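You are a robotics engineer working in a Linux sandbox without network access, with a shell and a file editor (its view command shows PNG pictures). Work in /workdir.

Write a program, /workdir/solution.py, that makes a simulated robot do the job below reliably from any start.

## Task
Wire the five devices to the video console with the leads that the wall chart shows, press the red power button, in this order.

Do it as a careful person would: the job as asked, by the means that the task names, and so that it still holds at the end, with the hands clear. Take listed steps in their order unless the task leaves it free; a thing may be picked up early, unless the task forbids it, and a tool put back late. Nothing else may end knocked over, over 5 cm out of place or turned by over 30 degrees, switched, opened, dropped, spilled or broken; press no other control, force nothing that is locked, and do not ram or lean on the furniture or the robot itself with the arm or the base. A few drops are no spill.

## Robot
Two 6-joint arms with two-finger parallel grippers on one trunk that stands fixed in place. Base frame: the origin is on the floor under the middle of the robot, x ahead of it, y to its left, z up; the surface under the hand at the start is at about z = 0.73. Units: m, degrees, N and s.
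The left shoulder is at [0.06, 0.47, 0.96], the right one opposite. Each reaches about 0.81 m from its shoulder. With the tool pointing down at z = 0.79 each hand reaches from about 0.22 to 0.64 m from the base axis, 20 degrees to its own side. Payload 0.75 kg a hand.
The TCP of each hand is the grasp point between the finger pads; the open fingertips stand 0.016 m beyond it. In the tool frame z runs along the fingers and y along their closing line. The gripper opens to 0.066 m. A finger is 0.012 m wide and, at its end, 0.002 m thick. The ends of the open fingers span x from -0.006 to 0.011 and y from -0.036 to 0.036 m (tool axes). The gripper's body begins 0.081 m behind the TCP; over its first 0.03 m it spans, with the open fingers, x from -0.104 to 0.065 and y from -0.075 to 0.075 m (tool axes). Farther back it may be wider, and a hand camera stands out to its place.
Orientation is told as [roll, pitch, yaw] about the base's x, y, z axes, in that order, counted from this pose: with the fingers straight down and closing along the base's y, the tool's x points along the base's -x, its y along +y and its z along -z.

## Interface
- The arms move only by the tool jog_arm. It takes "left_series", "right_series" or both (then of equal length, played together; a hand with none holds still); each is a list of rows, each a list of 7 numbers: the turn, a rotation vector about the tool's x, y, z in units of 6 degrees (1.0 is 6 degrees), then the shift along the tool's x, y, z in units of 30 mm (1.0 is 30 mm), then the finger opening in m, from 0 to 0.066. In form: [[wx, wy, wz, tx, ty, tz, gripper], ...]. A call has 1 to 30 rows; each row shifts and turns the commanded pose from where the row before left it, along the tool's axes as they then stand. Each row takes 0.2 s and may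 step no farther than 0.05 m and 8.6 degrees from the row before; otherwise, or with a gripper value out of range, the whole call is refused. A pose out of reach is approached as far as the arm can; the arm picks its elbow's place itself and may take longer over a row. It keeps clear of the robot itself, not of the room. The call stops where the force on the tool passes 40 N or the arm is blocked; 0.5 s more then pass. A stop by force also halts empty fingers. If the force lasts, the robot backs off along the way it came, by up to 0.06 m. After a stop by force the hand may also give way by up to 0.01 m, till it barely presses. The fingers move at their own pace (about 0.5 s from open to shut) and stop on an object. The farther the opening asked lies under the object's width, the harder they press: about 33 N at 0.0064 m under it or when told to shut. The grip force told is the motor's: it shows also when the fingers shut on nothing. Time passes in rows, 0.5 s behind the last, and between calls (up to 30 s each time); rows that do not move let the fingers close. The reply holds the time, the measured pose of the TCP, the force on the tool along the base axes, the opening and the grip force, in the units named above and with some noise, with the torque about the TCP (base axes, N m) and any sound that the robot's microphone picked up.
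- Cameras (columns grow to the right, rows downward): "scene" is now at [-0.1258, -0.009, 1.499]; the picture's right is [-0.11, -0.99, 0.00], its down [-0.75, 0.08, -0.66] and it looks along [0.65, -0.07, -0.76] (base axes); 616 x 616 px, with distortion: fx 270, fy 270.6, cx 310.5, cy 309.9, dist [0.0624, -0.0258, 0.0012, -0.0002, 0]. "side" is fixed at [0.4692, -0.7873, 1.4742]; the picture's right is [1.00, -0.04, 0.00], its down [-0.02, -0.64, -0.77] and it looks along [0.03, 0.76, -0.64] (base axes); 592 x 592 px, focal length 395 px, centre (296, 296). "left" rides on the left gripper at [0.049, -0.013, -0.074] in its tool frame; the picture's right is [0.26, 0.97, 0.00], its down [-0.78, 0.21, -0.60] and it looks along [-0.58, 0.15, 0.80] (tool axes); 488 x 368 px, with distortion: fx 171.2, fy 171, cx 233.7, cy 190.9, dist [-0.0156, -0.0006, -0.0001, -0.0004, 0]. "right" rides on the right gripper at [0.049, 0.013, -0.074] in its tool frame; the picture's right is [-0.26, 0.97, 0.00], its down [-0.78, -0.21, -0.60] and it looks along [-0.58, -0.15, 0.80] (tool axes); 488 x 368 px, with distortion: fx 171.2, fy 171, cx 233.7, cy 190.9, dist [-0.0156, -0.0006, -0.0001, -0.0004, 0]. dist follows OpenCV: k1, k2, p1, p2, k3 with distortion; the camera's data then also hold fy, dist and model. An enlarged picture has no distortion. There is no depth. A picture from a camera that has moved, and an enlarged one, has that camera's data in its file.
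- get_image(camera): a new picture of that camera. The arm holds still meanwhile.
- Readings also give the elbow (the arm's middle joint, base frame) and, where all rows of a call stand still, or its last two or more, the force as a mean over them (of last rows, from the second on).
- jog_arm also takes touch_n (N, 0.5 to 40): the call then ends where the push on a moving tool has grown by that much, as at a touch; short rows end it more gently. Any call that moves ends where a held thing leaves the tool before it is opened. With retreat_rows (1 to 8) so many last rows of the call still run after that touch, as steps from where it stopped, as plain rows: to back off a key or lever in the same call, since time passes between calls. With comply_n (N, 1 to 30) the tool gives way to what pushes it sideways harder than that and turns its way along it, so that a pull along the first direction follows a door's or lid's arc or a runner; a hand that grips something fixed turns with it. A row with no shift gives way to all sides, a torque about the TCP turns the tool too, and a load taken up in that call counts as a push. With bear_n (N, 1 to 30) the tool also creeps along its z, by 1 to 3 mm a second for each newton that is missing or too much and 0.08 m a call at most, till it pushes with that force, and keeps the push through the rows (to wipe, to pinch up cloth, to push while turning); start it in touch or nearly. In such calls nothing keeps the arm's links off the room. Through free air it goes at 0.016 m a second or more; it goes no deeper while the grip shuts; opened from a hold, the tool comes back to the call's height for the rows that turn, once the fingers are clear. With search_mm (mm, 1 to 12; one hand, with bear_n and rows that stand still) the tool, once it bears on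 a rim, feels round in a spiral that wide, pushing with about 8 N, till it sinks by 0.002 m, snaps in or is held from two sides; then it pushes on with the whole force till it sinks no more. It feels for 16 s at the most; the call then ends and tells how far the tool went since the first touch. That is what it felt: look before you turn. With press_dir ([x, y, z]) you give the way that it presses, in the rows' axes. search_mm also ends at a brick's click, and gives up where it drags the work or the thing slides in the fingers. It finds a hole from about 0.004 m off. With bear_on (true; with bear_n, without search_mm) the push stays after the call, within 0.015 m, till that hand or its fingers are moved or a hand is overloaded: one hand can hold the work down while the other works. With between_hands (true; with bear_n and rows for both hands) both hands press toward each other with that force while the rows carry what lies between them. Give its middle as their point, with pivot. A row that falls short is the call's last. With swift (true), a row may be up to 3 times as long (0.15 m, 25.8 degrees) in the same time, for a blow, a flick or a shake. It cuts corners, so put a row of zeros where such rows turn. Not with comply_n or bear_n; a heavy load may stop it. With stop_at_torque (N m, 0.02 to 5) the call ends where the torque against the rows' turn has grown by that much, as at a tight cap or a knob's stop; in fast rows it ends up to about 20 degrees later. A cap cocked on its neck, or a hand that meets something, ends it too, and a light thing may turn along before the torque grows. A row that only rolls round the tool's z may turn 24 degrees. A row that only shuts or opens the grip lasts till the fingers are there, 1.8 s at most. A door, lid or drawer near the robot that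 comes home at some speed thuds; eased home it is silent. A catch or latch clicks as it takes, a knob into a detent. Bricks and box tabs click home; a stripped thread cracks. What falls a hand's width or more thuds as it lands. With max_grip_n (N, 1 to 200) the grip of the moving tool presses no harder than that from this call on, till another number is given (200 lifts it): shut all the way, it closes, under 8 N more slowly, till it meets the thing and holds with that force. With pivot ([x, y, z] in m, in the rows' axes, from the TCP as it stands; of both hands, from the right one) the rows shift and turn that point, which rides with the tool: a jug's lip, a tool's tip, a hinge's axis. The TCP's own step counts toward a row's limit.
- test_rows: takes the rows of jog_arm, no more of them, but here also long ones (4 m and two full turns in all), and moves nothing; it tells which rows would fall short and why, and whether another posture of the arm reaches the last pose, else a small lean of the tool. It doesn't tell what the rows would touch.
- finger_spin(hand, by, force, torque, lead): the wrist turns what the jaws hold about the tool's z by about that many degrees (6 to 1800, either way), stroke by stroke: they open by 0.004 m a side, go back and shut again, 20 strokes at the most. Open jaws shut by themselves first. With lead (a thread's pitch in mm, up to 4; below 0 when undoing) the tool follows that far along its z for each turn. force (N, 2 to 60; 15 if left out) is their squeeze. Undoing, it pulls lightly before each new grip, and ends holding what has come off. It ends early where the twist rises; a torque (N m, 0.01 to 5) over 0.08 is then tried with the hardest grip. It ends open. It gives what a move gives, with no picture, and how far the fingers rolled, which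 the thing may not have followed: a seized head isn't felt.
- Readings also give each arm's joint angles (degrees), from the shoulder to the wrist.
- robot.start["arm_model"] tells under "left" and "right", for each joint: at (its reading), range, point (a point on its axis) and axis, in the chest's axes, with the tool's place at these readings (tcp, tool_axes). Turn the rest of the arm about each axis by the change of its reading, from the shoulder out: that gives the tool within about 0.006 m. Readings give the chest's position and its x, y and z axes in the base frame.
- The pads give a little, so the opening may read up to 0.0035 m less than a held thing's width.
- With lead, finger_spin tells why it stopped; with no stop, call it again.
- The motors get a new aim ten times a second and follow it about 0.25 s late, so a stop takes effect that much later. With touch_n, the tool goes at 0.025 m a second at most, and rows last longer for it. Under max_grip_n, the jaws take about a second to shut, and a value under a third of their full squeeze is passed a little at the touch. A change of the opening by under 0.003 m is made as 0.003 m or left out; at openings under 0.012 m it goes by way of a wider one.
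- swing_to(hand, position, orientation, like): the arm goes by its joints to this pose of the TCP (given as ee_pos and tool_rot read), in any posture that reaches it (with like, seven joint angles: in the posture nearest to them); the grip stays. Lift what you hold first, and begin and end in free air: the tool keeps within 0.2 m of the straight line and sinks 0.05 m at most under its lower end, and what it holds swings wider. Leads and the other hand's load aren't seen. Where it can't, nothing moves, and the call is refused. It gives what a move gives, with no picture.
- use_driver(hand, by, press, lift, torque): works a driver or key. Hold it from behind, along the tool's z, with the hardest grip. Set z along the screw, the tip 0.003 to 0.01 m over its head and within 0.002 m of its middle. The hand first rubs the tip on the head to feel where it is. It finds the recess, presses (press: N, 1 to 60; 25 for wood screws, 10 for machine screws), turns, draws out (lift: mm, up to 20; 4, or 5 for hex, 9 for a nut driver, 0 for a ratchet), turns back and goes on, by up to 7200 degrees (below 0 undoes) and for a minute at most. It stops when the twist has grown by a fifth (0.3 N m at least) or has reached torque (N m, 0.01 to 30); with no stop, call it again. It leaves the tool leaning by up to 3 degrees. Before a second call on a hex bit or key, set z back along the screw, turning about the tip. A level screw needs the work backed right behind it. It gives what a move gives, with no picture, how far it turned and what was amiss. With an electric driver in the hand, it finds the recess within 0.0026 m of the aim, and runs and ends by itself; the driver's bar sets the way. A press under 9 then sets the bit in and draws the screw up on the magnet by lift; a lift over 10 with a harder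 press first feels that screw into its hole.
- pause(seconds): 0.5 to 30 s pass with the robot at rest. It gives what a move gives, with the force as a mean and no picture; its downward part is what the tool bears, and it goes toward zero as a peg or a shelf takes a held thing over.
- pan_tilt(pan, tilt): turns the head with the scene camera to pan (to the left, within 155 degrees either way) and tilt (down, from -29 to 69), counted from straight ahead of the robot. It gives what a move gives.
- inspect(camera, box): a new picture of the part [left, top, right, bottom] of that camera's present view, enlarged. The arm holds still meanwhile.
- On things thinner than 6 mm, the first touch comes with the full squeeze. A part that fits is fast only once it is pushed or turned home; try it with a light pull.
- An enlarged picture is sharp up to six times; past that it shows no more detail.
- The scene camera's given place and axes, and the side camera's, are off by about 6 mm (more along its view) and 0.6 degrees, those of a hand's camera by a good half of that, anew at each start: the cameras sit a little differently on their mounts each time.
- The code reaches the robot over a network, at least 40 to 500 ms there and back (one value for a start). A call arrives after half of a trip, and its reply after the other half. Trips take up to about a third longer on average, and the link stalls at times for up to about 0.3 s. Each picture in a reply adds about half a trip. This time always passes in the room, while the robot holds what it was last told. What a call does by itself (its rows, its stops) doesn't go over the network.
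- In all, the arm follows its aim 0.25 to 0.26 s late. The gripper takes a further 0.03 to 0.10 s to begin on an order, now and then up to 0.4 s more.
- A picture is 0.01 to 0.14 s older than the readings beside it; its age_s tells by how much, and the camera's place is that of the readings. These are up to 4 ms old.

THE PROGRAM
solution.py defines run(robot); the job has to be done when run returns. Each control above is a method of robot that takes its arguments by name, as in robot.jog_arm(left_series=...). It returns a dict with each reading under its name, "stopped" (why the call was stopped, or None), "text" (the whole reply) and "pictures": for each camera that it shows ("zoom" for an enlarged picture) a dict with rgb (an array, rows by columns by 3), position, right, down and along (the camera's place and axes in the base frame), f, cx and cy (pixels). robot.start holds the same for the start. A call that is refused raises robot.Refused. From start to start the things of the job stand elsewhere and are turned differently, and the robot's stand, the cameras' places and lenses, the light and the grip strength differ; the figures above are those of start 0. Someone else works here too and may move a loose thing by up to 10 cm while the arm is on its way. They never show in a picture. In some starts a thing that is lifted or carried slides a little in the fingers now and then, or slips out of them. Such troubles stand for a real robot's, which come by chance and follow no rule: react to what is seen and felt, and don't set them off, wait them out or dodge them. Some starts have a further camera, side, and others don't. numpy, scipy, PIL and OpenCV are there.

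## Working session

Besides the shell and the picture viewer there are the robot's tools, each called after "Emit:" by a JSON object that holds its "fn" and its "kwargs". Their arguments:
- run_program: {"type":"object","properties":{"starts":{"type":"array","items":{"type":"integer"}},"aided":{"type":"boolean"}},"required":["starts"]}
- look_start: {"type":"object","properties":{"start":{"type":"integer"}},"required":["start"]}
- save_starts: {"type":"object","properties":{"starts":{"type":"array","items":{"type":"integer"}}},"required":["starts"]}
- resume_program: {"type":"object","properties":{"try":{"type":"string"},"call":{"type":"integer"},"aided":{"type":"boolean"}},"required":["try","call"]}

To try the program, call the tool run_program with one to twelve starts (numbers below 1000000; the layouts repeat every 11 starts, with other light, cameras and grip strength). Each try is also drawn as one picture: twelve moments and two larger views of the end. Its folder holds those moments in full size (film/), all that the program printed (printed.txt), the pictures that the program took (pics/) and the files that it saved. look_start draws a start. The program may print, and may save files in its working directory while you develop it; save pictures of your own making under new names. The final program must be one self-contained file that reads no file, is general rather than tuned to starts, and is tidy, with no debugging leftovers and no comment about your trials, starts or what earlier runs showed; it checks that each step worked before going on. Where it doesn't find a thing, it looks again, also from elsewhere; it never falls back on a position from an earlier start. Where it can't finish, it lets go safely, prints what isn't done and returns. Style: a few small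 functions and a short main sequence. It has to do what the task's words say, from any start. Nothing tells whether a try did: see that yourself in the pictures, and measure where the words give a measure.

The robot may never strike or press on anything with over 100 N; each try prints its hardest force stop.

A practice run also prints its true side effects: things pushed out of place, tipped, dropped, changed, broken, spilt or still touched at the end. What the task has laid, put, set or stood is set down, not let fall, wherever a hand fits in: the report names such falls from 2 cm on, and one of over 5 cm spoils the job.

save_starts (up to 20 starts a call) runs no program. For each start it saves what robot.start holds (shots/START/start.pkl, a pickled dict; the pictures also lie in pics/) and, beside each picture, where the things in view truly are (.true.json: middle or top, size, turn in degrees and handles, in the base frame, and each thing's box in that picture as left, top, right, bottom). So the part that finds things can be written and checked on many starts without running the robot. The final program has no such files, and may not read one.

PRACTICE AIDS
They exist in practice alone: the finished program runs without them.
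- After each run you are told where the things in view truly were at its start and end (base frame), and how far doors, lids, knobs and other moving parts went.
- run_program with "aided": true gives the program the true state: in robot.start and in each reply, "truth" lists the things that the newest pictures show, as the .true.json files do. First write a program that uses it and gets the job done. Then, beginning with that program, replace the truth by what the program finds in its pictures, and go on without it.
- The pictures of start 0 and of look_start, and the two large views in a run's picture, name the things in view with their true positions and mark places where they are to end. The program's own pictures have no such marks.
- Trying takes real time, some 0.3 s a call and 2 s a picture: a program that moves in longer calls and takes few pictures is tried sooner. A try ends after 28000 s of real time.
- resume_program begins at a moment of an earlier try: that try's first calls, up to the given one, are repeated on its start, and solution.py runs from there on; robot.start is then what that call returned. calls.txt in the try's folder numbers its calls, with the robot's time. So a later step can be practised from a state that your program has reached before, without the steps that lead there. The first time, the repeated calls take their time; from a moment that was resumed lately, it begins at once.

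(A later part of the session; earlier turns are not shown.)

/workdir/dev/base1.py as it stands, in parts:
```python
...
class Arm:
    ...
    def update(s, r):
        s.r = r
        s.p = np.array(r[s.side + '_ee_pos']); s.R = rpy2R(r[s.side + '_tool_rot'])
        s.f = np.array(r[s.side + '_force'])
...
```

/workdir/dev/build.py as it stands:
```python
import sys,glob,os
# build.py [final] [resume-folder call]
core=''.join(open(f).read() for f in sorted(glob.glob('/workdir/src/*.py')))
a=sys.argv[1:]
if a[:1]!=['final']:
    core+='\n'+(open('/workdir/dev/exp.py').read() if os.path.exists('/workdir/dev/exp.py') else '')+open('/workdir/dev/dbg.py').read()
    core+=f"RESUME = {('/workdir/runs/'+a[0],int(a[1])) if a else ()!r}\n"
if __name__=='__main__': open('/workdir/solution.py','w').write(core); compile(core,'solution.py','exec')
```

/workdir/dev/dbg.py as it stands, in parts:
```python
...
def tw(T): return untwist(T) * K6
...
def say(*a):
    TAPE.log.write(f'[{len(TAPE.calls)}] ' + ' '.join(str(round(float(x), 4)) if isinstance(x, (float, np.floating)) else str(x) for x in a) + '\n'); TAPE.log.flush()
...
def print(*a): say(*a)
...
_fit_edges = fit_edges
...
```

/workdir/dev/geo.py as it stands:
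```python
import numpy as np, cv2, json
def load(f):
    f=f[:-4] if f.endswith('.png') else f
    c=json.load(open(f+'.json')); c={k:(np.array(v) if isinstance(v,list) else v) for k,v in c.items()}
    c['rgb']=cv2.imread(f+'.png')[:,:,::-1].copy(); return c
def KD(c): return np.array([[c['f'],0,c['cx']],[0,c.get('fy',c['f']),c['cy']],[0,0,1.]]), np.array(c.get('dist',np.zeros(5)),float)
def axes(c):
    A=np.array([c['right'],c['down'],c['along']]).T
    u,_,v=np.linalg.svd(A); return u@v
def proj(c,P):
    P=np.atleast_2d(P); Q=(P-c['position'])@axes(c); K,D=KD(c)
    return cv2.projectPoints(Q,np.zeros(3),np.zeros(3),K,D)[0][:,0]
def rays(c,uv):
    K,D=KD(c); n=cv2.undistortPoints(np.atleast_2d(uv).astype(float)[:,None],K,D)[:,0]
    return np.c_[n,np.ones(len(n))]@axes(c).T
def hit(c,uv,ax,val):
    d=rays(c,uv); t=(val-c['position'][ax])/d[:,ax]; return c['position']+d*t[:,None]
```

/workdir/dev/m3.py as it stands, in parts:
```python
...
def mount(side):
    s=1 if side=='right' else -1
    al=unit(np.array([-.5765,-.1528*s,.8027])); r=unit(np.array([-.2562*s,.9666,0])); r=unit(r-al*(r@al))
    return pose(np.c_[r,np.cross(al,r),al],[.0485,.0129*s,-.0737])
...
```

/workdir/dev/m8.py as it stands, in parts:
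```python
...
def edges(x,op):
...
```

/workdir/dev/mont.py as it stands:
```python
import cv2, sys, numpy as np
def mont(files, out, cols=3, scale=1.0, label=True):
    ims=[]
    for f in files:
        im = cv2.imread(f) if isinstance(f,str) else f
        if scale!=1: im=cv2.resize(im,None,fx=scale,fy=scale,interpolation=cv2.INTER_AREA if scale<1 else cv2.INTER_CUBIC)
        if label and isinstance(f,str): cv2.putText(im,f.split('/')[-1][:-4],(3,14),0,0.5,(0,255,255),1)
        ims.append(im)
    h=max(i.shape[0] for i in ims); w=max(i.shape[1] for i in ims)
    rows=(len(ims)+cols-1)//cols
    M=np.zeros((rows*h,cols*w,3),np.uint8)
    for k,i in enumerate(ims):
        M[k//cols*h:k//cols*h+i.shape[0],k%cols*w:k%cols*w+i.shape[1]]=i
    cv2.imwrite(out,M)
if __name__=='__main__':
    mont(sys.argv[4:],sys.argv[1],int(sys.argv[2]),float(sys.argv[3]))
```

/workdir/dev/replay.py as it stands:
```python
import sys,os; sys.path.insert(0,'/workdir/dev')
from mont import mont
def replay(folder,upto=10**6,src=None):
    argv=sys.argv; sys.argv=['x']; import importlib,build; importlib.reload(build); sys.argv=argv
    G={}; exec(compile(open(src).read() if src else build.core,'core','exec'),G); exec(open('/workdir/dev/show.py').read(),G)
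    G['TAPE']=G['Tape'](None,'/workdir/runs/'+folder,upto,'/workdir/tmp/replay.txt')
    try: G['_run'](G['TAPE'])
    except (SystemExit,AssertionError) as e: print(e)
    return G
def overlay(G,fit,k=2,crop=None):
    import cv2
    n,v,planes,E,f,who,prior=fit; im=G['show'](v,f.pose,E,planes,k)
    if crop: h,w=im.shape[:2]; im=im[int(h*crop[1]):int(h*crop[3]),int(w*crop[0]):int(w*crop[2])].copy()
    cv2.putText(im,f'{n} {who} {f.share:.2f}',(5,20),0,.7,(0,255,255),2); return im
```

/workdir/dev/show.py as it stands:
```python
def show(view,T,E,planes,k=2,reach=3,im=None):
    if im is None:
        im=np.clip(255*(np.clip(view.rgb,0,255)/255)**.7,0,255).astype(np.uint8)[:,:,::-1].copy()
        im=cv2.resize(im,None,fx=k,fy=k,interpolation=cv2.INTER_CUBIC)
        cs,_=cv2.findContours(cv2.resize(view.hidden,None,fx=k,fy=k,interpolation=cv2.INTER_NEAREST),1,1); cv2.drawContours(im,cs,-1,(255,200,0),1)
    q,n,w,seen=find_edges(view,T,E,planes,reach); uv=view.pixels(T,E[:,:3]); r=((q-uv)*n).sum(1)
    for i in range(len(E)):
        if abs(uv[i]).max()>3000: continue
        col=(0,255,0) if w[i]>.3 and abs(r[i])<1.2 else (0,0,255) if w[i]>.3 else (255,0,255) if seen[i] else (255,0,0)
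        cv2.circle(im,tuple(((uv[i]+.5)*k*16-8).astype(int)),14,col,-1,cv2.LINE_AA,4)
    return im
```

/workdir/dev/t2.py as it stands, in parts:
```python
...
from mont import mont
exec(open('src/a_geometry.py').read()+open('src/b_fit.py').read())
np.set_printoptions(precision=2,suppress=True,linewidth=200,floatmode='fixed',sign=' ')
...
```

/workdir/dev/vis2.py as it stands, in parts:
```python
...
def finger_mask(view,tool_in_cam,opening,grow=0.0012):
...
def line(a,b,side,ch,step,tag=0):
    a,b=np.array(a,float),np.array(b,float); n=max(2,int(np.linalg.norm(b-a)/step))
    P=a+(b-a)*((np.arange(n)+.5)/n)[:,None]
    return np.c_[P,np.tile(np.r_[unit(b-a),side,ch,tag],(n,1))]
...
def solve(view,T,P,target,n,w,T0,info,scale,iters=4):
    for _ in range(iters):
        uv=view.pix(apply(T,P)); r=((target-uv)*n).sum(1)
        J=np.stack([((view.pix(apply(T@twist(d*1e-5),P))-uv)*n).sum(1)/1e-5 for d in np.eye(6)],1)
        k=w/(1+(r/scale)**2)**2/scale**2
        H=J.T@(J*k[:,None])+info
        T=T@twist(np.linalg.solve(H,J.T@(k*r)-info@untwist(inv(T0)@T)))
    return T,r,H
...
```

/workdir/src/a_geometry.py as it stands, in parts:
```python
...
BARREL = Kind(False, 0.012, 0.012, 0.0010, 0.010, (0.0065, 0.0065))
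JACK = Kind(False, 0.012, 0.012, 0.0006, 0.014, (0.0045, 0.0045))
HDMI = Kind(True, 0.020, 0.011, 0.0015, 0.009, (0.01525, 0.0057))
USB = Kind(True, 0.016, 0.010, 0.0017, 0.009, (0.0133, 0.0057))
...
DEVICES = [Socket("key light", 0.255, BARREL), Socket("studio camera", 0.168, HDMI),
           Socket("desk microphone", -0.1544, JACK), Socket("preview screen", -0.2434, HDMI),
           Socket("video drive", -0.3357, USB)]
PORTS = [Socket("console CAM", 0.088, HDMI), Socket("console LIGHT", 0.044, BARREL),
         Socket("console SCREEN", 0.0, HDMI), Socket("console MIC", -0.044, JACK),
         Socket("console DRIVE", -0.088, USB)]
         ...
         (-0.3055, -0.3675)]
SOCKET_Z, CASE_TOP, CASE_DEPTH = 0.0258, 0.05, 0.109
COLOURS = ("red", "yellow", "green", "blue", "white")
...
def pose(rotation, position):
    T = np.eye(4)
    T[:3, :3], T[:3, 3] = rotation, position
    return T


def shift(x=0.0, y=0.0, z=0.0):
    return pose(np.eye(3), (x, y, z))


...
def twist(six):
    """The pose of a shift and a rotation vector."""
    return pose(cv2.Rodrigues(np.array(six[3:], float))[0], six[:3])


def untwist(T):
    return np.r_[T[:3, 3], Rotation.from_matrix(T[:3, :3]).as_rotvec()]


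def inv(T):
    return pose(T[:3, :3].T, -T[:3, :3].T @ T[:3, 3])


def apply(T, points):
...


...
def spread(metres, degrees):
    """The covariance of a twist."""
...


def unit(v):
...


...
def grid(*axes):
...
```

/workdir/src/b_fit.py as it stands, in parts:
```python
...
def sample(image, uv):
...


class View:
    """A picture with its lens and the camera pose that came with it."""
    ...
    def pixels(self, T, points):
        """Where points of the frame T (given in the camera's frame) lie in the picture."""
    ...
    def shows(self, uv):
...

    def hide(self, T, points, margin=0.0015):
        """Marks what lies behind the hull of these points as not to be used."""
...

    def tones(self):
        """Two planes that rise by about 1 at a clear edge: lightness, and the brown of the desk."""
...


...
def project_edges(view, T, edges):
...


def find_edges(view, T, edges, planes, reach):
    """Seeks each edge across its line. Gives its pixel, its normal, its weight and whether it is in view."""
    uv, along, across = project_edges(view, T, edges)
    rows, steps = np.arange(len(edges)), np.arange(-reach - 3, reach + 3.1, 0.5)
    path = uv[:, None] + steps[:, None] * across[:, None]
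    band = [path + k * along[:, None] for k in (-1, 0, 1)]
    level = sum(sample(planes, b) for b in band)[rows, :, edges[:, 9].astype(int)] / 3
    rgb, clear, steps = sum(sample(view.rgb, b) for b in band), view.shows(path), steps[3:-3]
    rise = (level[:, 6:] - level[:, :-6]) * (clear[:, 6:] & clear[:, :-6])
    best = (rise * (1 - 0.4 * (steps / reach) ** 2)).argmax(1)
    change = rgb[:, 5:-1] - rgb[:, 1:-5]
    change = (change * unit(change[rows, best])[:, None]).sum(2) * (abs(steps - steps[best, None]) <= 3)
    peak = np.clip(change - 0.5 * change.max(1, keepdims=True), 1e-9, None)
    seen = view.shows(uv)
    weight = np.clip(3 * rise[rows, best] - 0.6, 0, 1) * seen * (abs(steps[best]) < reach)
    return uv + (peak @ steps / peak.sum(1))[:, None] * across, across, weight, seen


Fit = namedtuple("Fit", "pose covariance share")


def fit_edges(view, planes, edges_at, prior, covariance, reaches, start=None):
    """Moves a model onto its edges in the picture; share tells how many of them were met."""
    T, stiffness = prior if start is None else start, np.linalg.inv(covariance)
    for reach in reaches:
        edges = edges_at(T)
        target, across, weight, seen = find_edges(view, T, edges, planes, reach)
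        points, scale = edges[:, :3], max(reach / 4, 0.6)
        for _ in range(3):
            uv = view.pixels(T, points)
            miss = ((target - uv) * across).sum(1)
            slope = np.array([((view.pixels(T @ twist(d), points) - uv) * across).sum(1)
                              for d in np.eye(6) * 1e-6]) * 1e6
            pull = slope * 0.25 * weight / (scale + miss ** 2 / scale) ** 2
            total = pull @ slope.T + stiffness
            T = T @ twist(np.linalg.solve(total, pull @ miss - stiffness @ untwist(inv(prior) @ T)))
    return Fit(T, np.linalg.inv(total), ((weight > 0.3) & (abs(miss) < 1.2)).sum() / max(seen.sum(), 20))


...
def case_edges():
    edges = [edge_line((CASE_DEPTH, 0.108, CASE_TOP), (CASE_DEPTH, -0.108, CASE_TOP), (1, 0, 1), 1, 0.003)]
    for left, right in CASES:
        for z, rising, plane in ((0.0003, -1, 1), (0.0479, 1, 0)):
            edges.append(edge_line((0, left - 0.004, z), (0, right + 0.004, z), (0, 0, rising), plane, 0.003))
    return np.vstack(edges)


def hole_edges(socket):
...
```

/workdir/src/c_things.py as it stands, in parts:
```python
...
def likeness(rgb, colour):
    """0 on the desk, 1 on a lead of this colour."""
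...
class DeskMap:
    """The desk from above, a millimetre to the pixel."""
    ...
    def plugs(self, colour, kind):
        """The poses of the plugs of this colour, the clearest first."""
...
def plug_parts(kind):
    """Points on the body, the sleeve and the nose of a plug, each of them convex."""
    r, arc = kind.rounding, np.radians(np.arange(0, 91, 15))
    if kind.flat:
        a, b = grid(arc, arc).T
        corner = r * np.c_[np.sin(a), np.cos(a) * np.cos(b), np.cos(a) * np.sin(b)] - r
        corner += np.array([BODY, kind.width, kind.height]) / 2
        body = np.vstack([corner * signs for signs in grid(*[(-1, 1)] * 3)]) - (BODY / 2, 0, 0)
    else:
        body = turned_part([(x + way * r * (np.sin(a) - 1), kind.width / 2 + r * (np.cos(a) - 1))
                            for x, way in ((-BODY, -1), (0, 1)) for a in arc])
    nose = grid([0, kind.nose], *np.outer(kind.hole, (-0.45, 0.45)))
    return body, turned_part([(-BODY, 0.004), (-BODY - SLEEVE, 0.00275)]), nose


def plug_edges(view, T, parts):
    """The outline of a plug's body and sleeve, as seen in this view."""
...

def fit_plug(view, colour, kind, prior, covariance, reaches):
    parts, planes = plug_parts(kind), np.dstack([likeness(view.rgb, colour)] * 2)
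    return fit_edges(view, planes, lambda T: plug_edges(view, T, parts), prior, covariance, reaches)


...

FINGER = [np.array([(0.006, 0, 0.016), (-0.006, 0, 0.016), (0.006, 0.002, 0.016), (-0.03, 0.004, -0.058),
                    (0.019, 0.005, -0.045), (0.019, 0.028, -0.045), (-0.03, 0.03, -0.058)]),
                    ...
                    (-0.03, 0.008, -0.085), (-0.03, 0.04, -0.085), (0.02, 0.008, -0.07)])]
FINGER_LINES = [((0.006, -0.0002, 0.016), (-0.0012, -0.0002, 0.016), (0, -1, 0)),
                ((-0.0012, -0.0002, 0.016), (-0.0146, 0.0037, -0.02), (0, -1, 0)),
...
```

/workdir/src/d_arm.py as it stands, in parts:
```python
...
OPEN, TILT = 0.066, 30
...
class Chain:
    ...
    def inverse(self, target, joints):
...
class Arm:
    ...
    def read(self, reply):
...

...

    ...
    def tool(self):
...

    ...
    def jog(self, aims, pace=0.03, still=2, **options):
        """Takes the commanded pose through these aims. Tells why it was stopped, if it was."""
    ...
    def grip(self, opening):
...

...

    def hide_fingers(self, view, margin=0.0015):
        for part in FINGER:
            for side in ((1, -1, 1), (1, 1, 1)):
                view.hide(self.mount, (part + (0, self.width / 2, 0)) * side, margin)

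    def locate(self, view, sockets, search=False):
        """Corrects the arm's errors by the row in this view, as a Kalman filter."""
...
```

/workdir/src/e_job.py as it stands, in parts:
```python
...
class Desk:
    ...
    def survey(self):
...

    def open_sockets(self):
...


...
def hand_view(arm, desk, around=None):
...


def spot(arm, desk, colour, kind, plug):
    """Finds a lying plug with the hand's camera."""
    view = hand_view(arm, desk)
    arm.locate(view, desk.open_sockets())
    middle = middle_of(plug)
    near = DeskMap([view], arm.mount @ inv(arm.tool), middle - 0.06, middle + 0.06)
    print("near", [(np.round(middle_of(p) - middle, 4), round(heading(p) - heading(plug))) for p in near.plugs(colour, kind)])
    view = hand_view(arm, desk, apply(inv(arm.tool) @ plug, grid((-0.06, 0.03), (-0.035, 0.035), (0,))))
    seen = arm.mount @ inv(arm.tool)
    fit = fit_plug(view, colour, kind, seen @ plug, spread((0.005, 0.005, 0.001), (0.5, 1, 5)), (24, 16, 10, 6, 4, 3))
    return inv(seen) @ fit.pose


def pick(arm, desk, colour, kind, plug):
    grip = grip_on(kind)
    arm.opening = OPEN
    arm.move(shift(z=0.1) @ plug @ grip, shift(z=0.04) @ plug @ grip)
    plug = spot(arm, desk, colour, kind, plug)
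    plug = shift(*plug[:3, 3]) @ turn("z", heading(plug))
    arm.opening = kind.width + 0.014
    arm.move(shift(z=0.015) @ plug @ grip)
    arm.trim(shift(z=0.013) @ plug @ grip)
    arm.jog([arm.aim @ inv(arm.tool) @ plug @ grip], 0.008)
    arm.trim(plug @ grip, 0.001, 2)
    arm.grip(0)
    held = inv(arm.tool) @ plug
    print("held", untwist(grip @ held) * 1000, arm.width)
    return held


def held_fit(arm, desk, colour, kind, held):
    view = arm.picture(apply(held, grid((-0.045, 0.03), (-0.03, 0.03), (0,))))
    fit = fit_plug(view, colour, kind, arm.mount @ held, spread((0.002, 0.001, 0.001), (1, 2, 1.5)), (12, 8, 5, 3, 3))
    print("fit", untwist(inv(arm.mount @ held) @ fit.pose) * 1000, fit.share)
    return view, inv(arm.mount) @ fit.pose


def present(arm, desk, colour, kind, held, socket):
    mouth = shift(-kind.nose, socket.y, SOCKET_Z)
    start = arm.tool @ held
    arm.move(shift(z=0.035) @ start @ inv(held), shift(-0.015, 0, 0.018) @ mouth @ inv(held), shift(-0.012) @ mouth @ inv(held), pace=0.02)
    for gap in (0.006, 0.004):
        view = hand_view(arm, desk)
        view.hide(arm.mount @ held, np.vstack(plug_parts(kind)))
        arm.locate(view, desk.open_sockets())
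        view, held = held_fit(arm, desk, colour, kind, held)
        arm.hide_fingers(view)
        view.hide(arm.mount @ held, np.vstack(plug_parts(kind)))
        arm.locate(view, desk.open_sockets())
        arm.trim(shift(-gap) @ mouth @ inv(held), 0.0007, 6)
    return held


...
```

View /workdir/tmp/a.png

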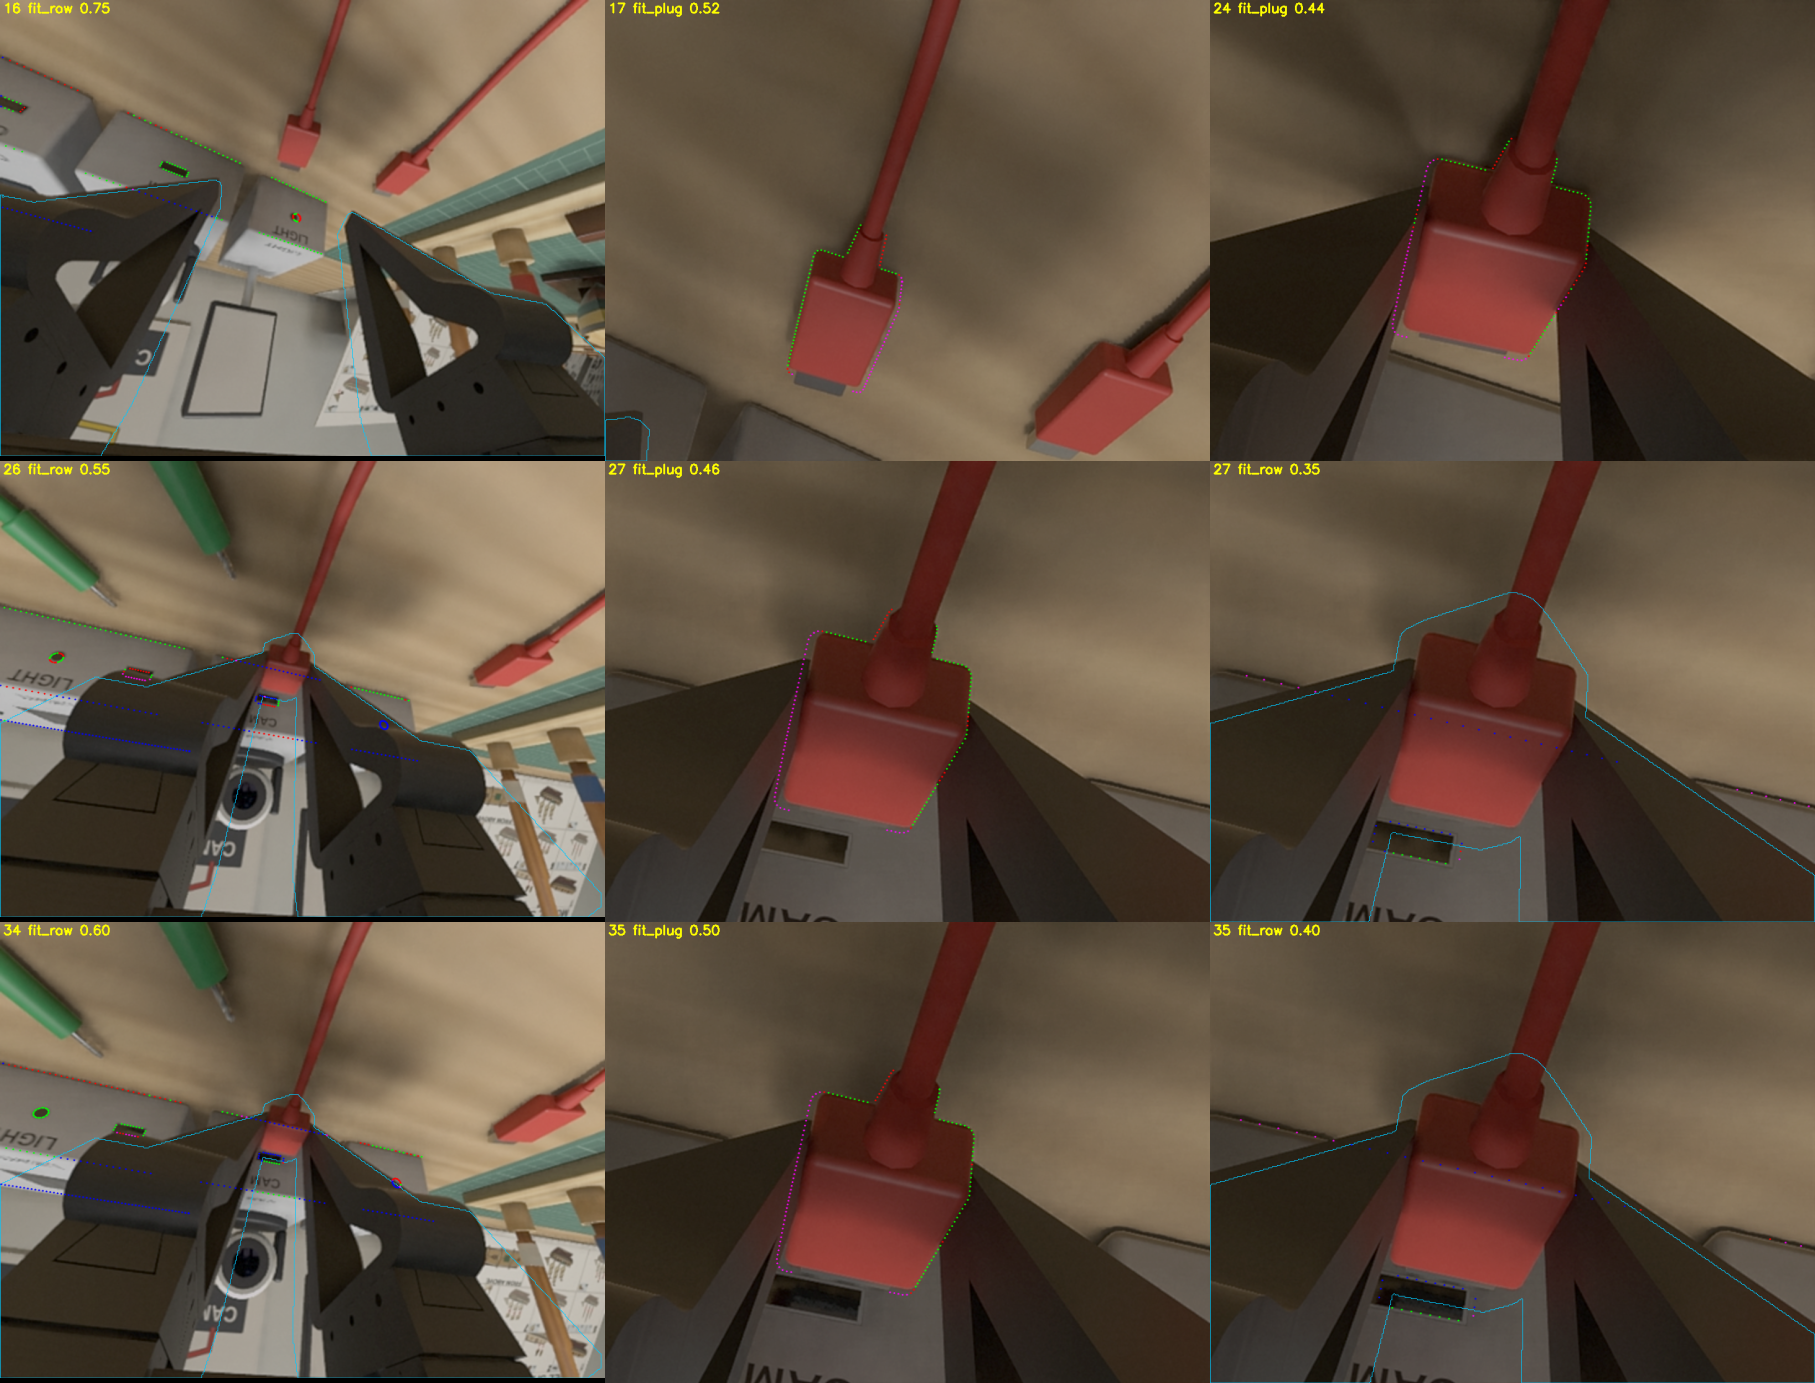

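```bash
cd /workdir; python3 dev/m9.py; python3 - <<'E'
import sys; sys.path.insert(0,'dev')
from replay import *
import numpy as np
G=replay('008_start0'); globals().update({k:v for k,v in G.items() if k not in('print','__name__')})
for n,v,planes,E,f,who,prior in FITS:
    if who=='fit_plug':
        g=_fit_edges(v,planes,lambda T:plug_edges(v,T,plug_parts(HDMI)),prior,spread(.01,3),(24,16,12,8,6,4,3,3))
        print(n,v.focal,tw(inv(prior)@g.pose),g.share,g.pose[:3,3]*1e3,prior[:3,3]*1e3)
E
```

```text
red [ 20.00  11.00  28.28   1.55   9.91   4.01   2.77] 0.19
     [ 2.76  0.76 -9.38] [ 0.19 -0.01  0.31]
     [ 2.64 -4.21 -2.71] [ 0.08  0.41  1.24]
     [ 2.43  0.18 -6.76] [-0.02 -0.08 -0.41]
green [ 12.00  12.00  28.13   0.58  10.44   4.08   2.82] 0.12
     [ 6.07  0.51 -6.96] [-0.00  0.04 -0.05]
     [ 3.42 -2.82 -1.75] [ 0.00 -0.05 -0.26]
white [ 16.00   9.72  28.13   1.73   9.75   3.89   2.73] 0.165
     [ 3.09 -0.04 -5.95] [-0.03 -0.02  0.43]
     [-0.35 -1.25 -1.56] [ 0.01 -0.21  4.15]
yellow [ 12.00  12.00  28.28   1.04  11.24   4.00   2.58] 0.246
     [ 5.83 -0.54 -4.27] [ 0.01 -0.01 -0.71]
     [ 3.63  0.03  1.27] [ 0.01  0.00 -0.29]
17 [ 428.60  428.60] [ 6.10 -0.76 -6.06  0.21 -1.21 -0.89] 1.0 [  1.84 -52.74 143.87] [  3.04 -49.43 135.98]
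24 [ 649.20  649.20] [ 2.97  2.08 -3.84  0.56 -0.90  0.76] 0.816793893129771 [ -5.88  -7.88 122.14] [ -7.68  -5.95 117.58]
27 [ 649.20  649.20] [ 3.85  1.54 -3.00  0.57 -0.56  1.19] 0.9307692307692308 [ -5.84  -7.78 122.14] [ -6.77  -6.89 117.19]
35 [ 654.20  654.20] [ 3.62  1.37 -2.93  0.65 -0.04  0.89] 0.9384615384615385 [ -5.80  -7.76 122.21] [ -6.61  -6.87 117.51]
```

```bash
cd /workdir; cat > dev/m10.py <<'E'
import sys; sys.path.insert(0,'dev')
from m3 import *
from vis3 import *
np.set_printoptions(precision=2,suppress=True,linewidth=200,floatmode='fixed',sign=' ')
ba=dict(pickle.load(open('tmp/ba.pkl','rb'))); P4='runs/004_start0/pics/'
sets={'red':(1,[('014_left','015'),('024_left','025'),('010_left','011')]),
'green':(0,[('017_left','018'),('021_left','022')]),
'white':(1,[('040_right','041'),('051_right','052')]),
'yellow':(0,[('044_right','045'),('047_right','048')])}
for col,(flat,pics) in sets.items():
    x,items=pickle.load(open(f'tmp/plug_{col}.pkl','rb'))
    rays=[]
    for (T,v),p in zip(items,pics):
        C=inv(ba[P4+p[0]+'.png']); Tp=C@T; c=apply(Tp,[-.014,0,0]); o=C[:3,3]
        rays.append((o,c-o))
        print(col,'cam',o*1e3,'centre',c*1e3,'scale if on table',round((0-o[2])/(c[2]-x[1]/2-o[2]),4))
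    if col!='green':
        A=np.vstack([np.c_[np.eye(3),-d] for o,d in rays]); b=np.concatenate([o for o,d in rays]); s=np.linalg.lstsq(A,b,rcond=None)[0]
        print('   shared',s[:3]*1e3,'scale',round(s[3],4),'dims',x*s[3]*1e3,'res',(A@s-b)*1e3)
E
python3 dev/m10.py
```

```text
red cam [-102.70  202.58  129.55] centre [-40.13 231.80  -0.90] scale if on table 0.9529
red cam [-94.66 335.39  89.56] centre [-42.20 226.83   2.71] scale if on table 0.9698
red cam [-216.54  182.66  156.84] centre [-43.11 230.19   2.32] scale if on table 0.9801
   shared [-42.88 229.72   2.75] scale 0.9889 dims [ 19.78  10.87  27.97   1.53   9.80   3.96   2.73] res [-2.06 -1.75  2.20 -0.10  1.68 -0.92  2.15  0.07 -1.28]
green cam [-108.70  103.26  128.92] centre [-85.49 128.68  -1.96] scale if on table 0.9419
green cam [-140.48  175.06   87.99] centre [-51.76  63.48   3.04] scale if on table 0.9674
white cam [-136.67 -214.15  128.51] centre [-105.86 -201.65    0.80] scale if on table 0.9694
white cam [ -84.92 -319.53   86.85] centre [-107.30 -206.34   -0.54] scale if on table 0.9415
   shared [-106.45 -202.06   -3.18] scale 1.0308 dims [ 16.49  10.02  29.00   1.79  10.05   4.01   2.81] res [-1.54 -0.79 -0.05  1.54  0.79  0.05]
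yellow cam [-114.86  -93.41  131.13] centre [-77.50 -79.94   0.09] scale if on table 0.9569
yellow cam [ -60.98 -202.08   87.67] centre [-77.30 -78.65   6.31] scale if on table 1.0035
   shared [-77.67 -81.02   5.88] scale 0.9748 dims [ 11.70  11.70  27.56   1.02  10.96   3.90   2.51] res [ 0.77 -0.74  2.48 -0.77  0.74 -2.48]
```

```bash
cd /workdir; cat > dev/m11.py <<'E'
import sys; sys.path.insert(0,'dev')
from m3 import *
np.set_printoptions(precision=4,suppress=True,linewidth=200)
for a,b in (('008_start0/pics/019_left','008_start0/pics/020_zoom'),('008_start0/pics/040_left','008_start0/pics/041_zoom'),('004_start0/pics/014_left','004_start0/pics/015_zoom'),('004_start0/pics/024_left','004_start0/pics/025_zoom'),('004_start0/pics/040_right','004_start0/pics/041_zoom'),('004_start0/pics/005_scene','004_start0/pics/007_zoom')):
    w,z=View(load('runs/'+a)),View(load('runs/'+b))
    u,v=np.meshgrid(np.arange(z.size[0]),np.arange(z.size[1])); Q=np.dstack([(u-z.c[0])/z.f[0],(v-z.c[1])/z.f[1],1+0*u])
    A=sample(w.rgb,w.pix(Q)).mean(2); B=cv2.GaussianBlur(z.rgb.mean(2),(0,0),z.f[0]/w.f[0]*.6)
    M=np.eye(2,3,dtype=np.float32); cc,M=cv2.findTransformECC(A,B,M,cv2.MOTION_AFFINE,(3,200,1e-7),None,1)
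    print(b,z.f[0]/w.f[0],round(cc,4),M[:,:2].ravel(),M@np.r_[z.size/2,1]-z.size/2)
E
python3 dev/m11.py
```

```text
008_start0/pics/020_zoom 2.5035046728971966 0.9912 [0.9999 0.0008 0.0009 0.9978] [-0.5563 -0.6969]
008_start0/pics/041_zoom 3.8212616822429912 0.993 [ 0.9978 -0.0006 -0.0023  0.9984] [-0.0535 -1.0344]
004_start0/pics/015_zoom 4.862733644859813 0.9758 [1.0065 0.0004 0.0087 1.0009] [ 0.682  -1.4212]
004_start0/pics/025_zoom 4.412383177570094 0.989 [ 0.9979 -0.0097 -0.0042  1.0066] [-0.069  -1.7531]
004_start0/pics/041_zoom 4.0297897196261685 0.9922 [ 1.     -0.0004  0.0002  1.0005] [-0.7632 -1.1611]
004_start0/pics/007_zoom 5.936296296296296 0.9831 [ 0.9998  0.0014 -0.001   1.0011] [-0.209  -0.1382]
```

```bash
cd /workdir; cat > dev/m12.py <<'E'
import sys,pickle,time; sys.path.insert(0,'dev')
from mont import mont
exec(''.join(open('src/'+f).read() for f in('a_geometry.py','b_fit.py','c_things.py')))
exec(open('dev/show.py').read())
from geo import load
np.set_printoptions(precision=2,suppress=True,linewidth=200,floatmode='fixed',sign=' ')
S=pickle.load(open('tmp/scenefits.pkl','rb')); KIND=dict(red=HDMI,blue=HDMI,white=USB,green=JACK,yellow=BARREL); R={c:[] for c in KIND}; ims=[]
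for s in range(11):
    d=pickle.load(open(f'runs/007_start{s}/survey.pkl','rb')); T,g=S[s]
    views=[View(d[k]['pictures']['zoom'],g) for k in('left','right')]
    m=DeskMap(views,T,(-.33,-.46),(0,.38))
    if s==0: views=[View(load(f'runs/004_start0/pics/00{k}_zoom'),g) for k in(6,7,8)]
    for c,k in KIND.items():
        for p in m.plugs(c,k)[:2]:
            for v in views:
                if not v.shows(v.pixels(T@p,np.array([[.01,0,0],[-.05,0,0]]))).all(): continue
                f=fit_plug(v,c,k,T@p,spread([.003,.003,.0002],[.3,.3,3]),(4,3,3,2.5))
                E=plug_edges(v,f.pose,plug_parts(k)); pl=np.dstack([likeness(v.rgb,c)]*2)
                q,n,w,seen=find_edges(v,f.pose,E,pl,2.5); r=-((q-v.pixels(f.pose,E[:,:3]))*n).sum(1)*f.pose[2,3]/v.focal[0]*1e3
                side=(abs(E[:,3])>.9)&(E[:,0]>-.026)&(w>.5); sl=(E[:,0]<-.029)&(abs(E[:,3])>.9)&(w>.5); fr=(E[:,0]>-.002)&(abs(E[:,4])>.6)&(w>.5); re=(abs(E[:,0]+.027)<.0011)&(abs(E[:,4])>.6)&(w>.5)
                me=lambda m:r[m].mean() if m.any() else np.nan
                R[c].append([me(side&(E[:,1]>0))+me(side&(E[:,1]<0)),me(sl&(E[:,1]>0))+me(sl&(E[:,1]<0)),me(fr)+me(re)])
                if s==0:
                    x,y=(v.pixels(f.pose,[-.014,0,0])*5).astype(int); ims.append(cv2.copyMakeBorder(show(v,f.pose,E,pl,5),200,200,200,200,0)[y+20:y+380,x+40:x+360])
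for c in R: print(c,'excess width, sleeve, length mm',np.nanmedian(R[c],0),np.nanstd(R[c],0),np.array(R[c][0]))
mont(ims[:10],'tmp/a.png',5)
E
python3 dev/m12.py 2>&1 | grep -v Warn
```

```text
  for c in R: print(c,'excess width, sleeve, length mm',np.nanmedian(R[c],0),np.nanstd(R[c],0),np.array(R[c][0]))
  var = nanvar(a, axis=axis, dtype=dtype, out=out, ddof=ddof,
red excess width, sleeve, length mm [-0.08  0.30 -0.11] [ 0.22  0.50  0.15] [ nan  nan  nan]
blue excess width, sleeve, length mm [-0.40 -0.13 -0.36] [ 0.24  0.34  0.21] [-0.69   nan -0.16]
white excess width, sleeve, length mm [-1.78 -0.37   nan] [ 1.02  0.12   nan] [-3.26 -0.48   nan]
green excess width, sleeve, length mm [-0.03  1.35   nan] [ 0.30  0.86   nan] [ nan  nan  nan]
yellow excess width, sleeve, length mm [-1.41 -0.61   nan] [ 0.15  0.32   nan] [-1.07 -0.84   nan]
```

View /workdir/tmp/a.png

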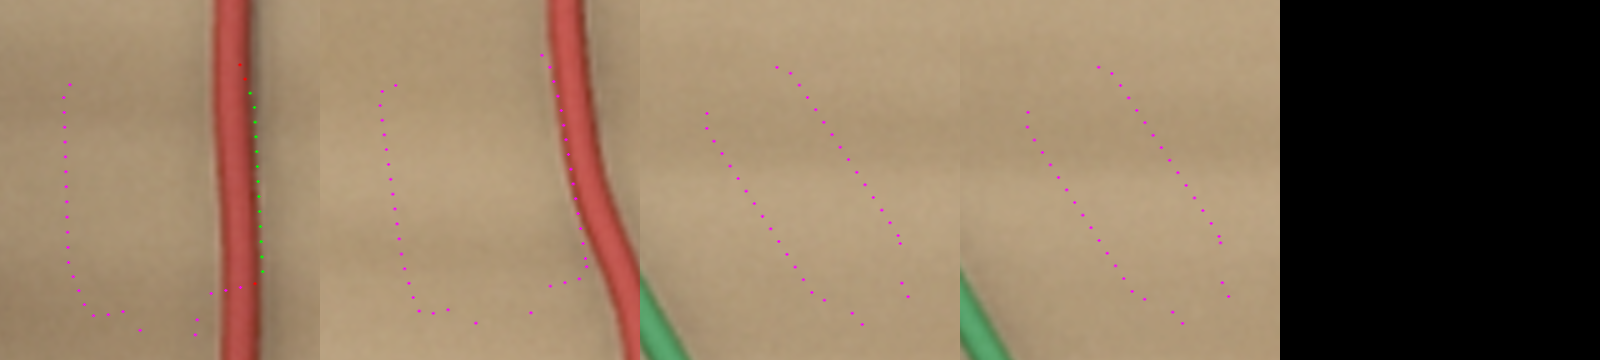

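```bash
cd /workdir; python3 - <<'E'
import cv2,sys; sys.path.insert(0,'dev')
from mont import mont
import numpy as np
g=lambda f,b,k:cv2.resize((255*(cv2.imread('runs/'+f+'.png')[b[1]:b[3],b[0]:b[2]]/255)**.6).astype(np.uint8),None,fx=k,fy=k,interpolation=cv2.INTER_CUBIC)
mont([g('008_start0/pics/041_zoom',(100,200,488,368),2.3),g('008_start0/pics/040_left',(0,100,230,200),3.9),g('004_start0/pics/029_zoom',(0,50,488,262),1.83),g('004_start0/pics/052_zoom',(0,0,488,212),1.83)],'tmp/a.png',2)
E
```

```text
(no output)
```

View /workdir/tmp/a.png

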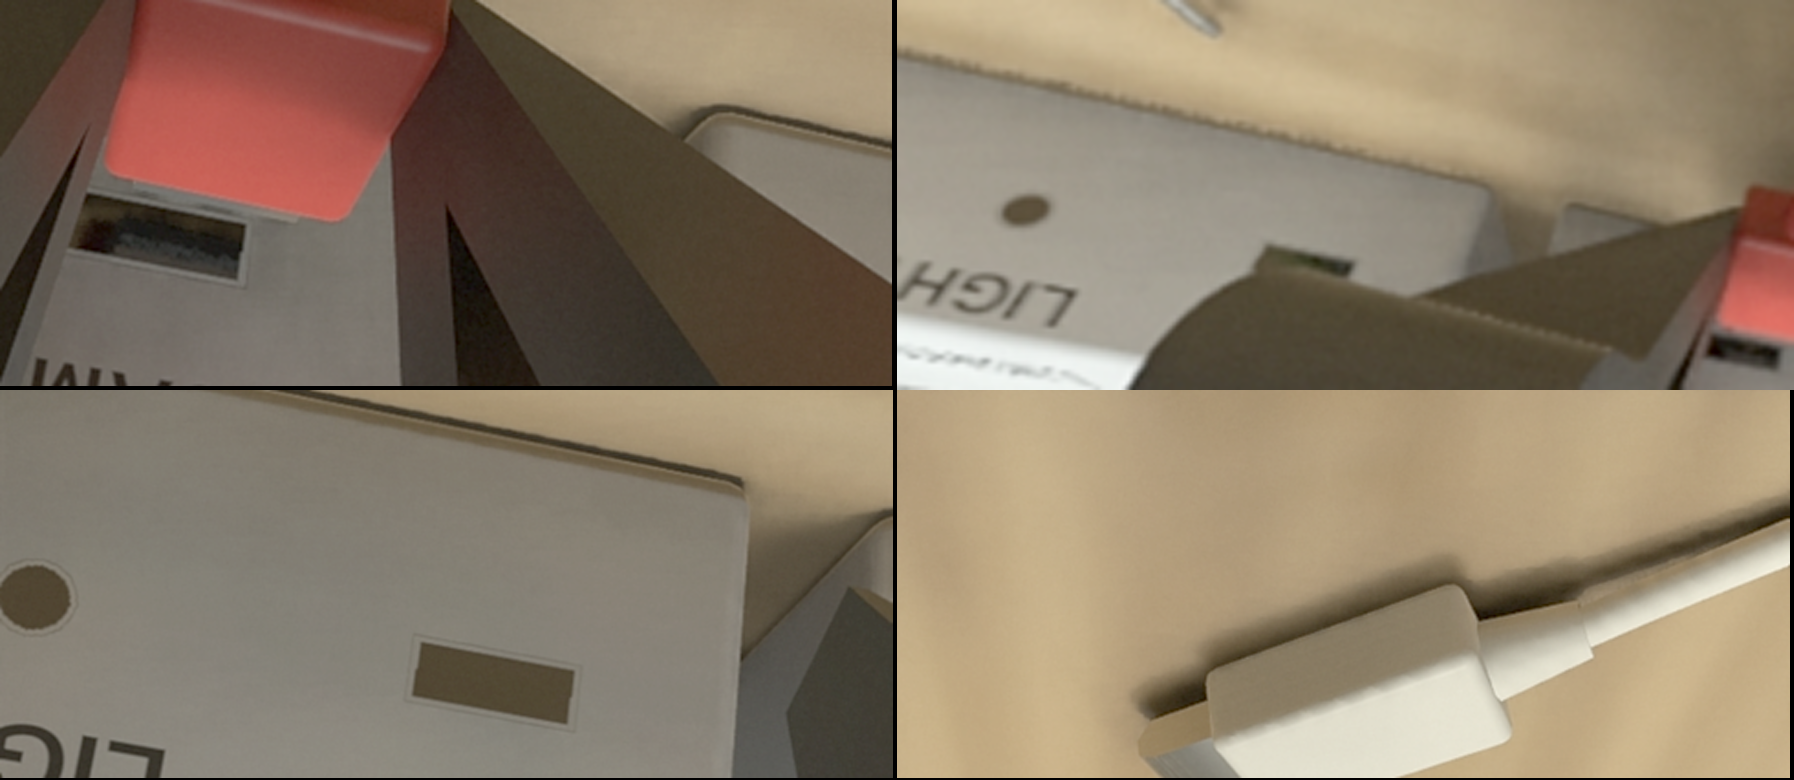

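```bash
cd /workdir; python3 - <<'E'
s=open('src/b_fit.py').read()
a=s.index("def find_edges"); b=s.index('Fit = namedtuple')
s=s[:a]+'''def find_edges(view, T, edges, planes, reach):
    """Seeks each edge across its line. Gives its pixel, its normal, its weight and whether it is in view.

    A single plane only picks the edge; the picture's own colours then place it.
    """
    uv, along, across = project_edges(view, T, edges)
    rows, steps = np.arange(len(edges)), np.arange(-reach - 3, reach + 3.1, 0.5)
    path = uv[:, None] + steps[:, None] * across[:, None]
    band = [path + k * along[:, None] for k in (-1, 0, 1)]
    level = sum(sample(planes, b) for b in band) / 3
    if planes.ndim == 2:
        shade = sum(sample(view.rgb, b) for b in band)
    else:
        level = level[rows, :, edges[:, 9].astype(int)]
        shade = level[..., None]
    clear, steps = view.shows(path), steps[3:-3]
    rise = (level[:, 6:] - level[:, :-6]) * (clear[:, 6:] & clear[:, :-6])
    best = (rise * (1 - 0.4 * (steps / reach) ** 2)).argmax(1)
    change = shade[:, 5:-1] - shade[:, 1:-5]
    change = (change * unit(change[rows, best])[:, None]).sum(2) * (abs(steps - steps[best, None]) <= 3)
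    peak = np.clip(change - 0.5 * change.max(1, keepdims=True), 1e-9, None)
    seen = clear[:, len(steps) // 2] & clear[:, len(steps) // 2 + 6]
    weight = np.clip(3 * rise[rows, best] - 0.6, 0, 1) * seen * (abs(steps[best]) < reach)
    return uv + (peak @ steps / peak.sum(1))[:, None] * across, across, weight, seen


'''+s[b:]
open('src/b_fit.py','w').write(s)
s=open('src/c_things.py').read()
s=s.replace("np.dstack([likeness(view.rgb, colour)] * 2)","likeness(view.rgb, colour)")
open('src/c_things.py','w').write(s)
E
cat > dev/m13.py <<'E'
import sys,pickle,time; sys.path.insert(0,'dev')
exec(''.join(open('src/'+f).read() for f in('a_geometry.py','b_fit.py','c_things.py','d_arm.py')))
from geo import load
np.set_printoptions(precision=2,suppress=True,linewidth=200,floatmode='fixed',sign=' ')
items=[]
ba=dict(pickle.load(open('tmp/ba.pkl','rb')))
import m3,vis2
for f,T in ba.items():
    if '004_' not in f and '002_' not in f: continue
    v=View(load(f)); side='left' if 'left' in f else 'right'
    v.hidden=vis2.finger_mask(m3.View(load(f)),m3.inv(m3.mount(side))@shift(-.001,-.0017,.004),.066,.003); items.append([T,v,v.tones()])
S=pickle.load(open('tmp/scenefits.pkl','rb')); nh=len(items)
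E0=np.r_[case_edges(),np.vstack([hole_edges(s) for s in DEVICES+PORTS])]
foot=E0[:,2]<.001; top=abs(E0[:,2]-.0479)<1e-6; back=E0[:,0]>.1
D=np.zeros((6,len(E0),3))
for k,m in enumerate((foot,top,back)): D[2*k,m,0]=1; D[2*k+1,m,2]=1
x=np.zeros(6)
for it in range(8):
    N=6+6*len(items); H=np.eye(N)*1e2; H[:6,:6]=np.eye(6)/.005**2; b=np.zeros(N); b[:6]=-x/.005**2; E=E0.copy(); E[:,:3]+=np.tensordot(x,D,1); R=[]
    for k,(T,v,pl) in enumerate(items):
        q,n,w,seen=find_edges(v,T,E,pl,3); eye=inv(T)[:3,3]; w=w*(abs(E[:,1]-eye[1])<.25); P=E[:,:3]; uv=v.pixels(T,P); r=((q-uv)*n).sum(1); J=np.zeros((len(E),N))
        for j in range(6):
            J[:,j]=((v.pixels(T,P+D[j]*1e-6)-uv)*n).sum(1)*1e6*(it>1)
            J[:,6+6*k+j]=((v.pixels(T@twist(np.eye(6)[j]*1e-6),P)-uv)*n).sum(1)*1e6
        kk=w/(.6+r*r/.6)**2; H+=J.T@(J*kk[:,None]); b+=J.T@(kk*r); R.append([np.median(abs(r[m&(w>.3)])) if (m&(w>.3)).any() else np.nan for m in(foot,top,back,~(foot|top|back))])
    d=np.linalg.solve(H,b); x+=d[:6]
    for k,i in enumerate(items): i[0]=i[0]@twist(d[6+6*k:12+6*k])
    print(x*1e3,np.nanmean(R,0))
print(np.sqrt(np.diag(np.linalg.inv(H))[:6])*1e3,len(items))
print(np.array([inv(i[0])[[0,2],3]*1e3 for i in items]).T)
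E
python3 dev/m13.py
```

```text
[ 0.00  0.00  0.00  0.00  0.00  0.00] [ 0.83  0.27  0.43  0.26]
[ 0.00  0.00  0.00  0.00  0.00  0.00] [ 0.40  0.20  0.16  0.22]
[-0.97  0.44  2.13 -0.53 -5.95 -4.28] [ 0.31  0.20  0.21  0.22]
[-1.31  0.42  2.76 -0.71 -6.86 -6.09] [ 0.14  0.17  0.57  0.16]
[-1.51  0.41  3.10 -0.82 -7.42 -6.94] [ 0.11  0.16  0.46  0.15]
[-1.59  0.39  3.25 -0.87 -7.49 -7.45] [ 0.10  0.17  0.17  0.15]
[-1.61  0.35  3.31 -0.89 -7.42 -7.73] [ 0.10  0.18  0.11  0.15]
[-1.64  0.36  3.35 -0.90 -7.51 -7.82] [ 0.10  0.18  0.08  0.15]
[ 0.51  0.41  0.48  0.23  3.23  1.82] 14
[[-200.29 -106.48 -110.26 -132.42  -92.49 -140.90 -196.89 -187.99 -124.43 -101.61  -58.59  -81.41 -131.43 -186.39]
 [ 183.18  139.89  138.98  100.58   97.78  101.77  174.26  186.26  143.32  143.77   94.04   95.30   99.72  174.22]]
```

```bash
cd /workdir; python3 - <<'E'
s=open('src/c_things.py').read()
a=s.index("FINGER = ["); b=s.index('FINGER_LINES')
s=s[:a]+'''FINGER = [np.array([(0.006, 0, 0.016), (-0.001, 0, 0.016), (0.006, 0.002, 0.016), (-0.028, 0.0078, -0.058),
                    (0.019, 0.006, -0.045), (0.019, 0.028, -0.045), (-0.028, 0.03, -0.058)]),
          np.array([(0.0255, 0.009, -0.046), (0.0255, 0.029, -0.046), (0.021, 0.04, -0.07), (-0.028, 0.0078, -0.058),
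                    (-0.028, 0.008, -0.085), (-0.028, 0.04, -0.085), (0.021, 0.009, -0.07)])]
'''+s[b:]
s=s.replace("np.outer(kind.hole, (-0.45, 0.45))","np.outer(kind.hole, (-0.43, 0.43))")
open('src/c_things.py','w').write(s)
s=open('src/b_fit.py').read()
s=s.replace("margin=0.0015","margin=0.0004").replace("max(seen.sum(), 20)","max(seen.sum(), 12)")
s=s.replace("((0.0003, -1, 1), (0.0479, 1, 0))","((SOCKET_Z - 0.0251, -1, 1), (SOCKET_Z + 0.0221, 1, 0))")
open('src/b_fit.py','w').write(s)
s=open('src/a_geometry.py').read()
s=s.replace("0.0258, 0.05, 0.109","0.029, 0.0532, 0.109")
open('src/a_geometry.py','w').write(s)
s=open('src/d_arm.py').read()
s=s.replace("def hide_fingers(self, view, margin=0.0015)","def hide_fingers(self, view, margin=0.0007)")
open('src/d_arm.py','w').write(s)
s=open('src/e_job.py').read()
s=s.replace("view.hide(arm.mount @ held, np.vstack(plug_parts(kind)))","[view.hide(arm.mount @ held, part) for part in plug_parts(kind)]")
s=s.replace("spread((0.005, 0.005, 0.001), (0.5, 1, 5))","spread((0.005, 0.005, 0.003), (0.5, 1, 5))").replace("spread((0.002, 0.001, 0.001), (1, 2, 1.5)), (12, 8, 5, 3, 3)","spread((0.003, 0.002, 0.002), (1, 2, 1.5)), (16, 12, 8, 5, 3, 3)")
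s=s.replace("    plug = shift(*plug[:3, 3]) @","    print('plug', tw(plug))\n    plug = shift(*plug[:2, 3], kind.height / 2) @")
s=s.replace('untwist(grip @ held) * 1000','tw(grip @ held)').replace('untwist(inv(arm.mount @ held) @ fit.pose) * 1000','tw(inv(arm.mount @ held) @ fit.pose)')
open('src/e_job.py','w').write(s)
E
cat > dev/exp.py <<'E'
def tip(arm,held,kind,socket):
    T=inv(shift(0,socket.y,SOCKET_Z))@arm.tool@held@shift(kind.nose); return tw(T)
def full_look(arm,desk,colour,kind,held):
    view = hand_view(arm, desk); [view.hide(arm.mount @ held, part) for part in plug_parts(kind)]
    arm.locate(view, desk.open_sockets())
    return held_fit(arm, desk, colour, kind, held)[1]
def experiment(arm, desk, colour, kind, held, socket):
    rep=lambda t:say(t,tip(arm,held,kind,socket),'F',arm.force,'lead',np.degrees(arm.chain.inverse(arm.aim,arm.joints)-arm.chain.inverse(arm.reading,arm.joints)))
    rep('tip')
    d=held[:3,0]
    for k in range(6):
        arm.jog([arm.aim@shift(*d*.0015)]); rep('step')
    r=arm.robot.jog_arm(**{arm.side+'_series':[[0,0,0,0,0,0,0]]*5},bear_n=20,search_mm=4,press_dir=d.tolist()); arm.read(r); say(r['text'][-700:]); arm.aim=arm.reading
    rep('bear')
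    held=full_look(arm,desk,colour,kind,held); rep('look')
    arm.robot.inspect(camera='side',box=[280,170,380,270])
    arm.grip(kind.width+.012); arm.jog([arm.aim@shift(*-d*.02)@shift(0,0,-.03)]); arm.grip(OPEN)
    view = hand_view(arm, desk); arm.locate(view,[s for s in desk.open_sockets() if s!=socket])
    plug=shift(0,socket.y,SOCKET_Z); view = hand_view(arm, desk, apply(inv(arm.tool) @ plug, grid((-0.06, 0.03), (-0.035, 0.035), (0,))))
    seen = arm.mount @ inv(arm.tool)
    fit = fit_plug(view, colour, kind, seen @ plug, spread(.005,2), (24, 16, 10, 6, 4, 3)); say('inserted',tw(inv(seen@plug)@fit.pose),fit.share)
E
python3 dev/build.py
```

```text
(no output)
```

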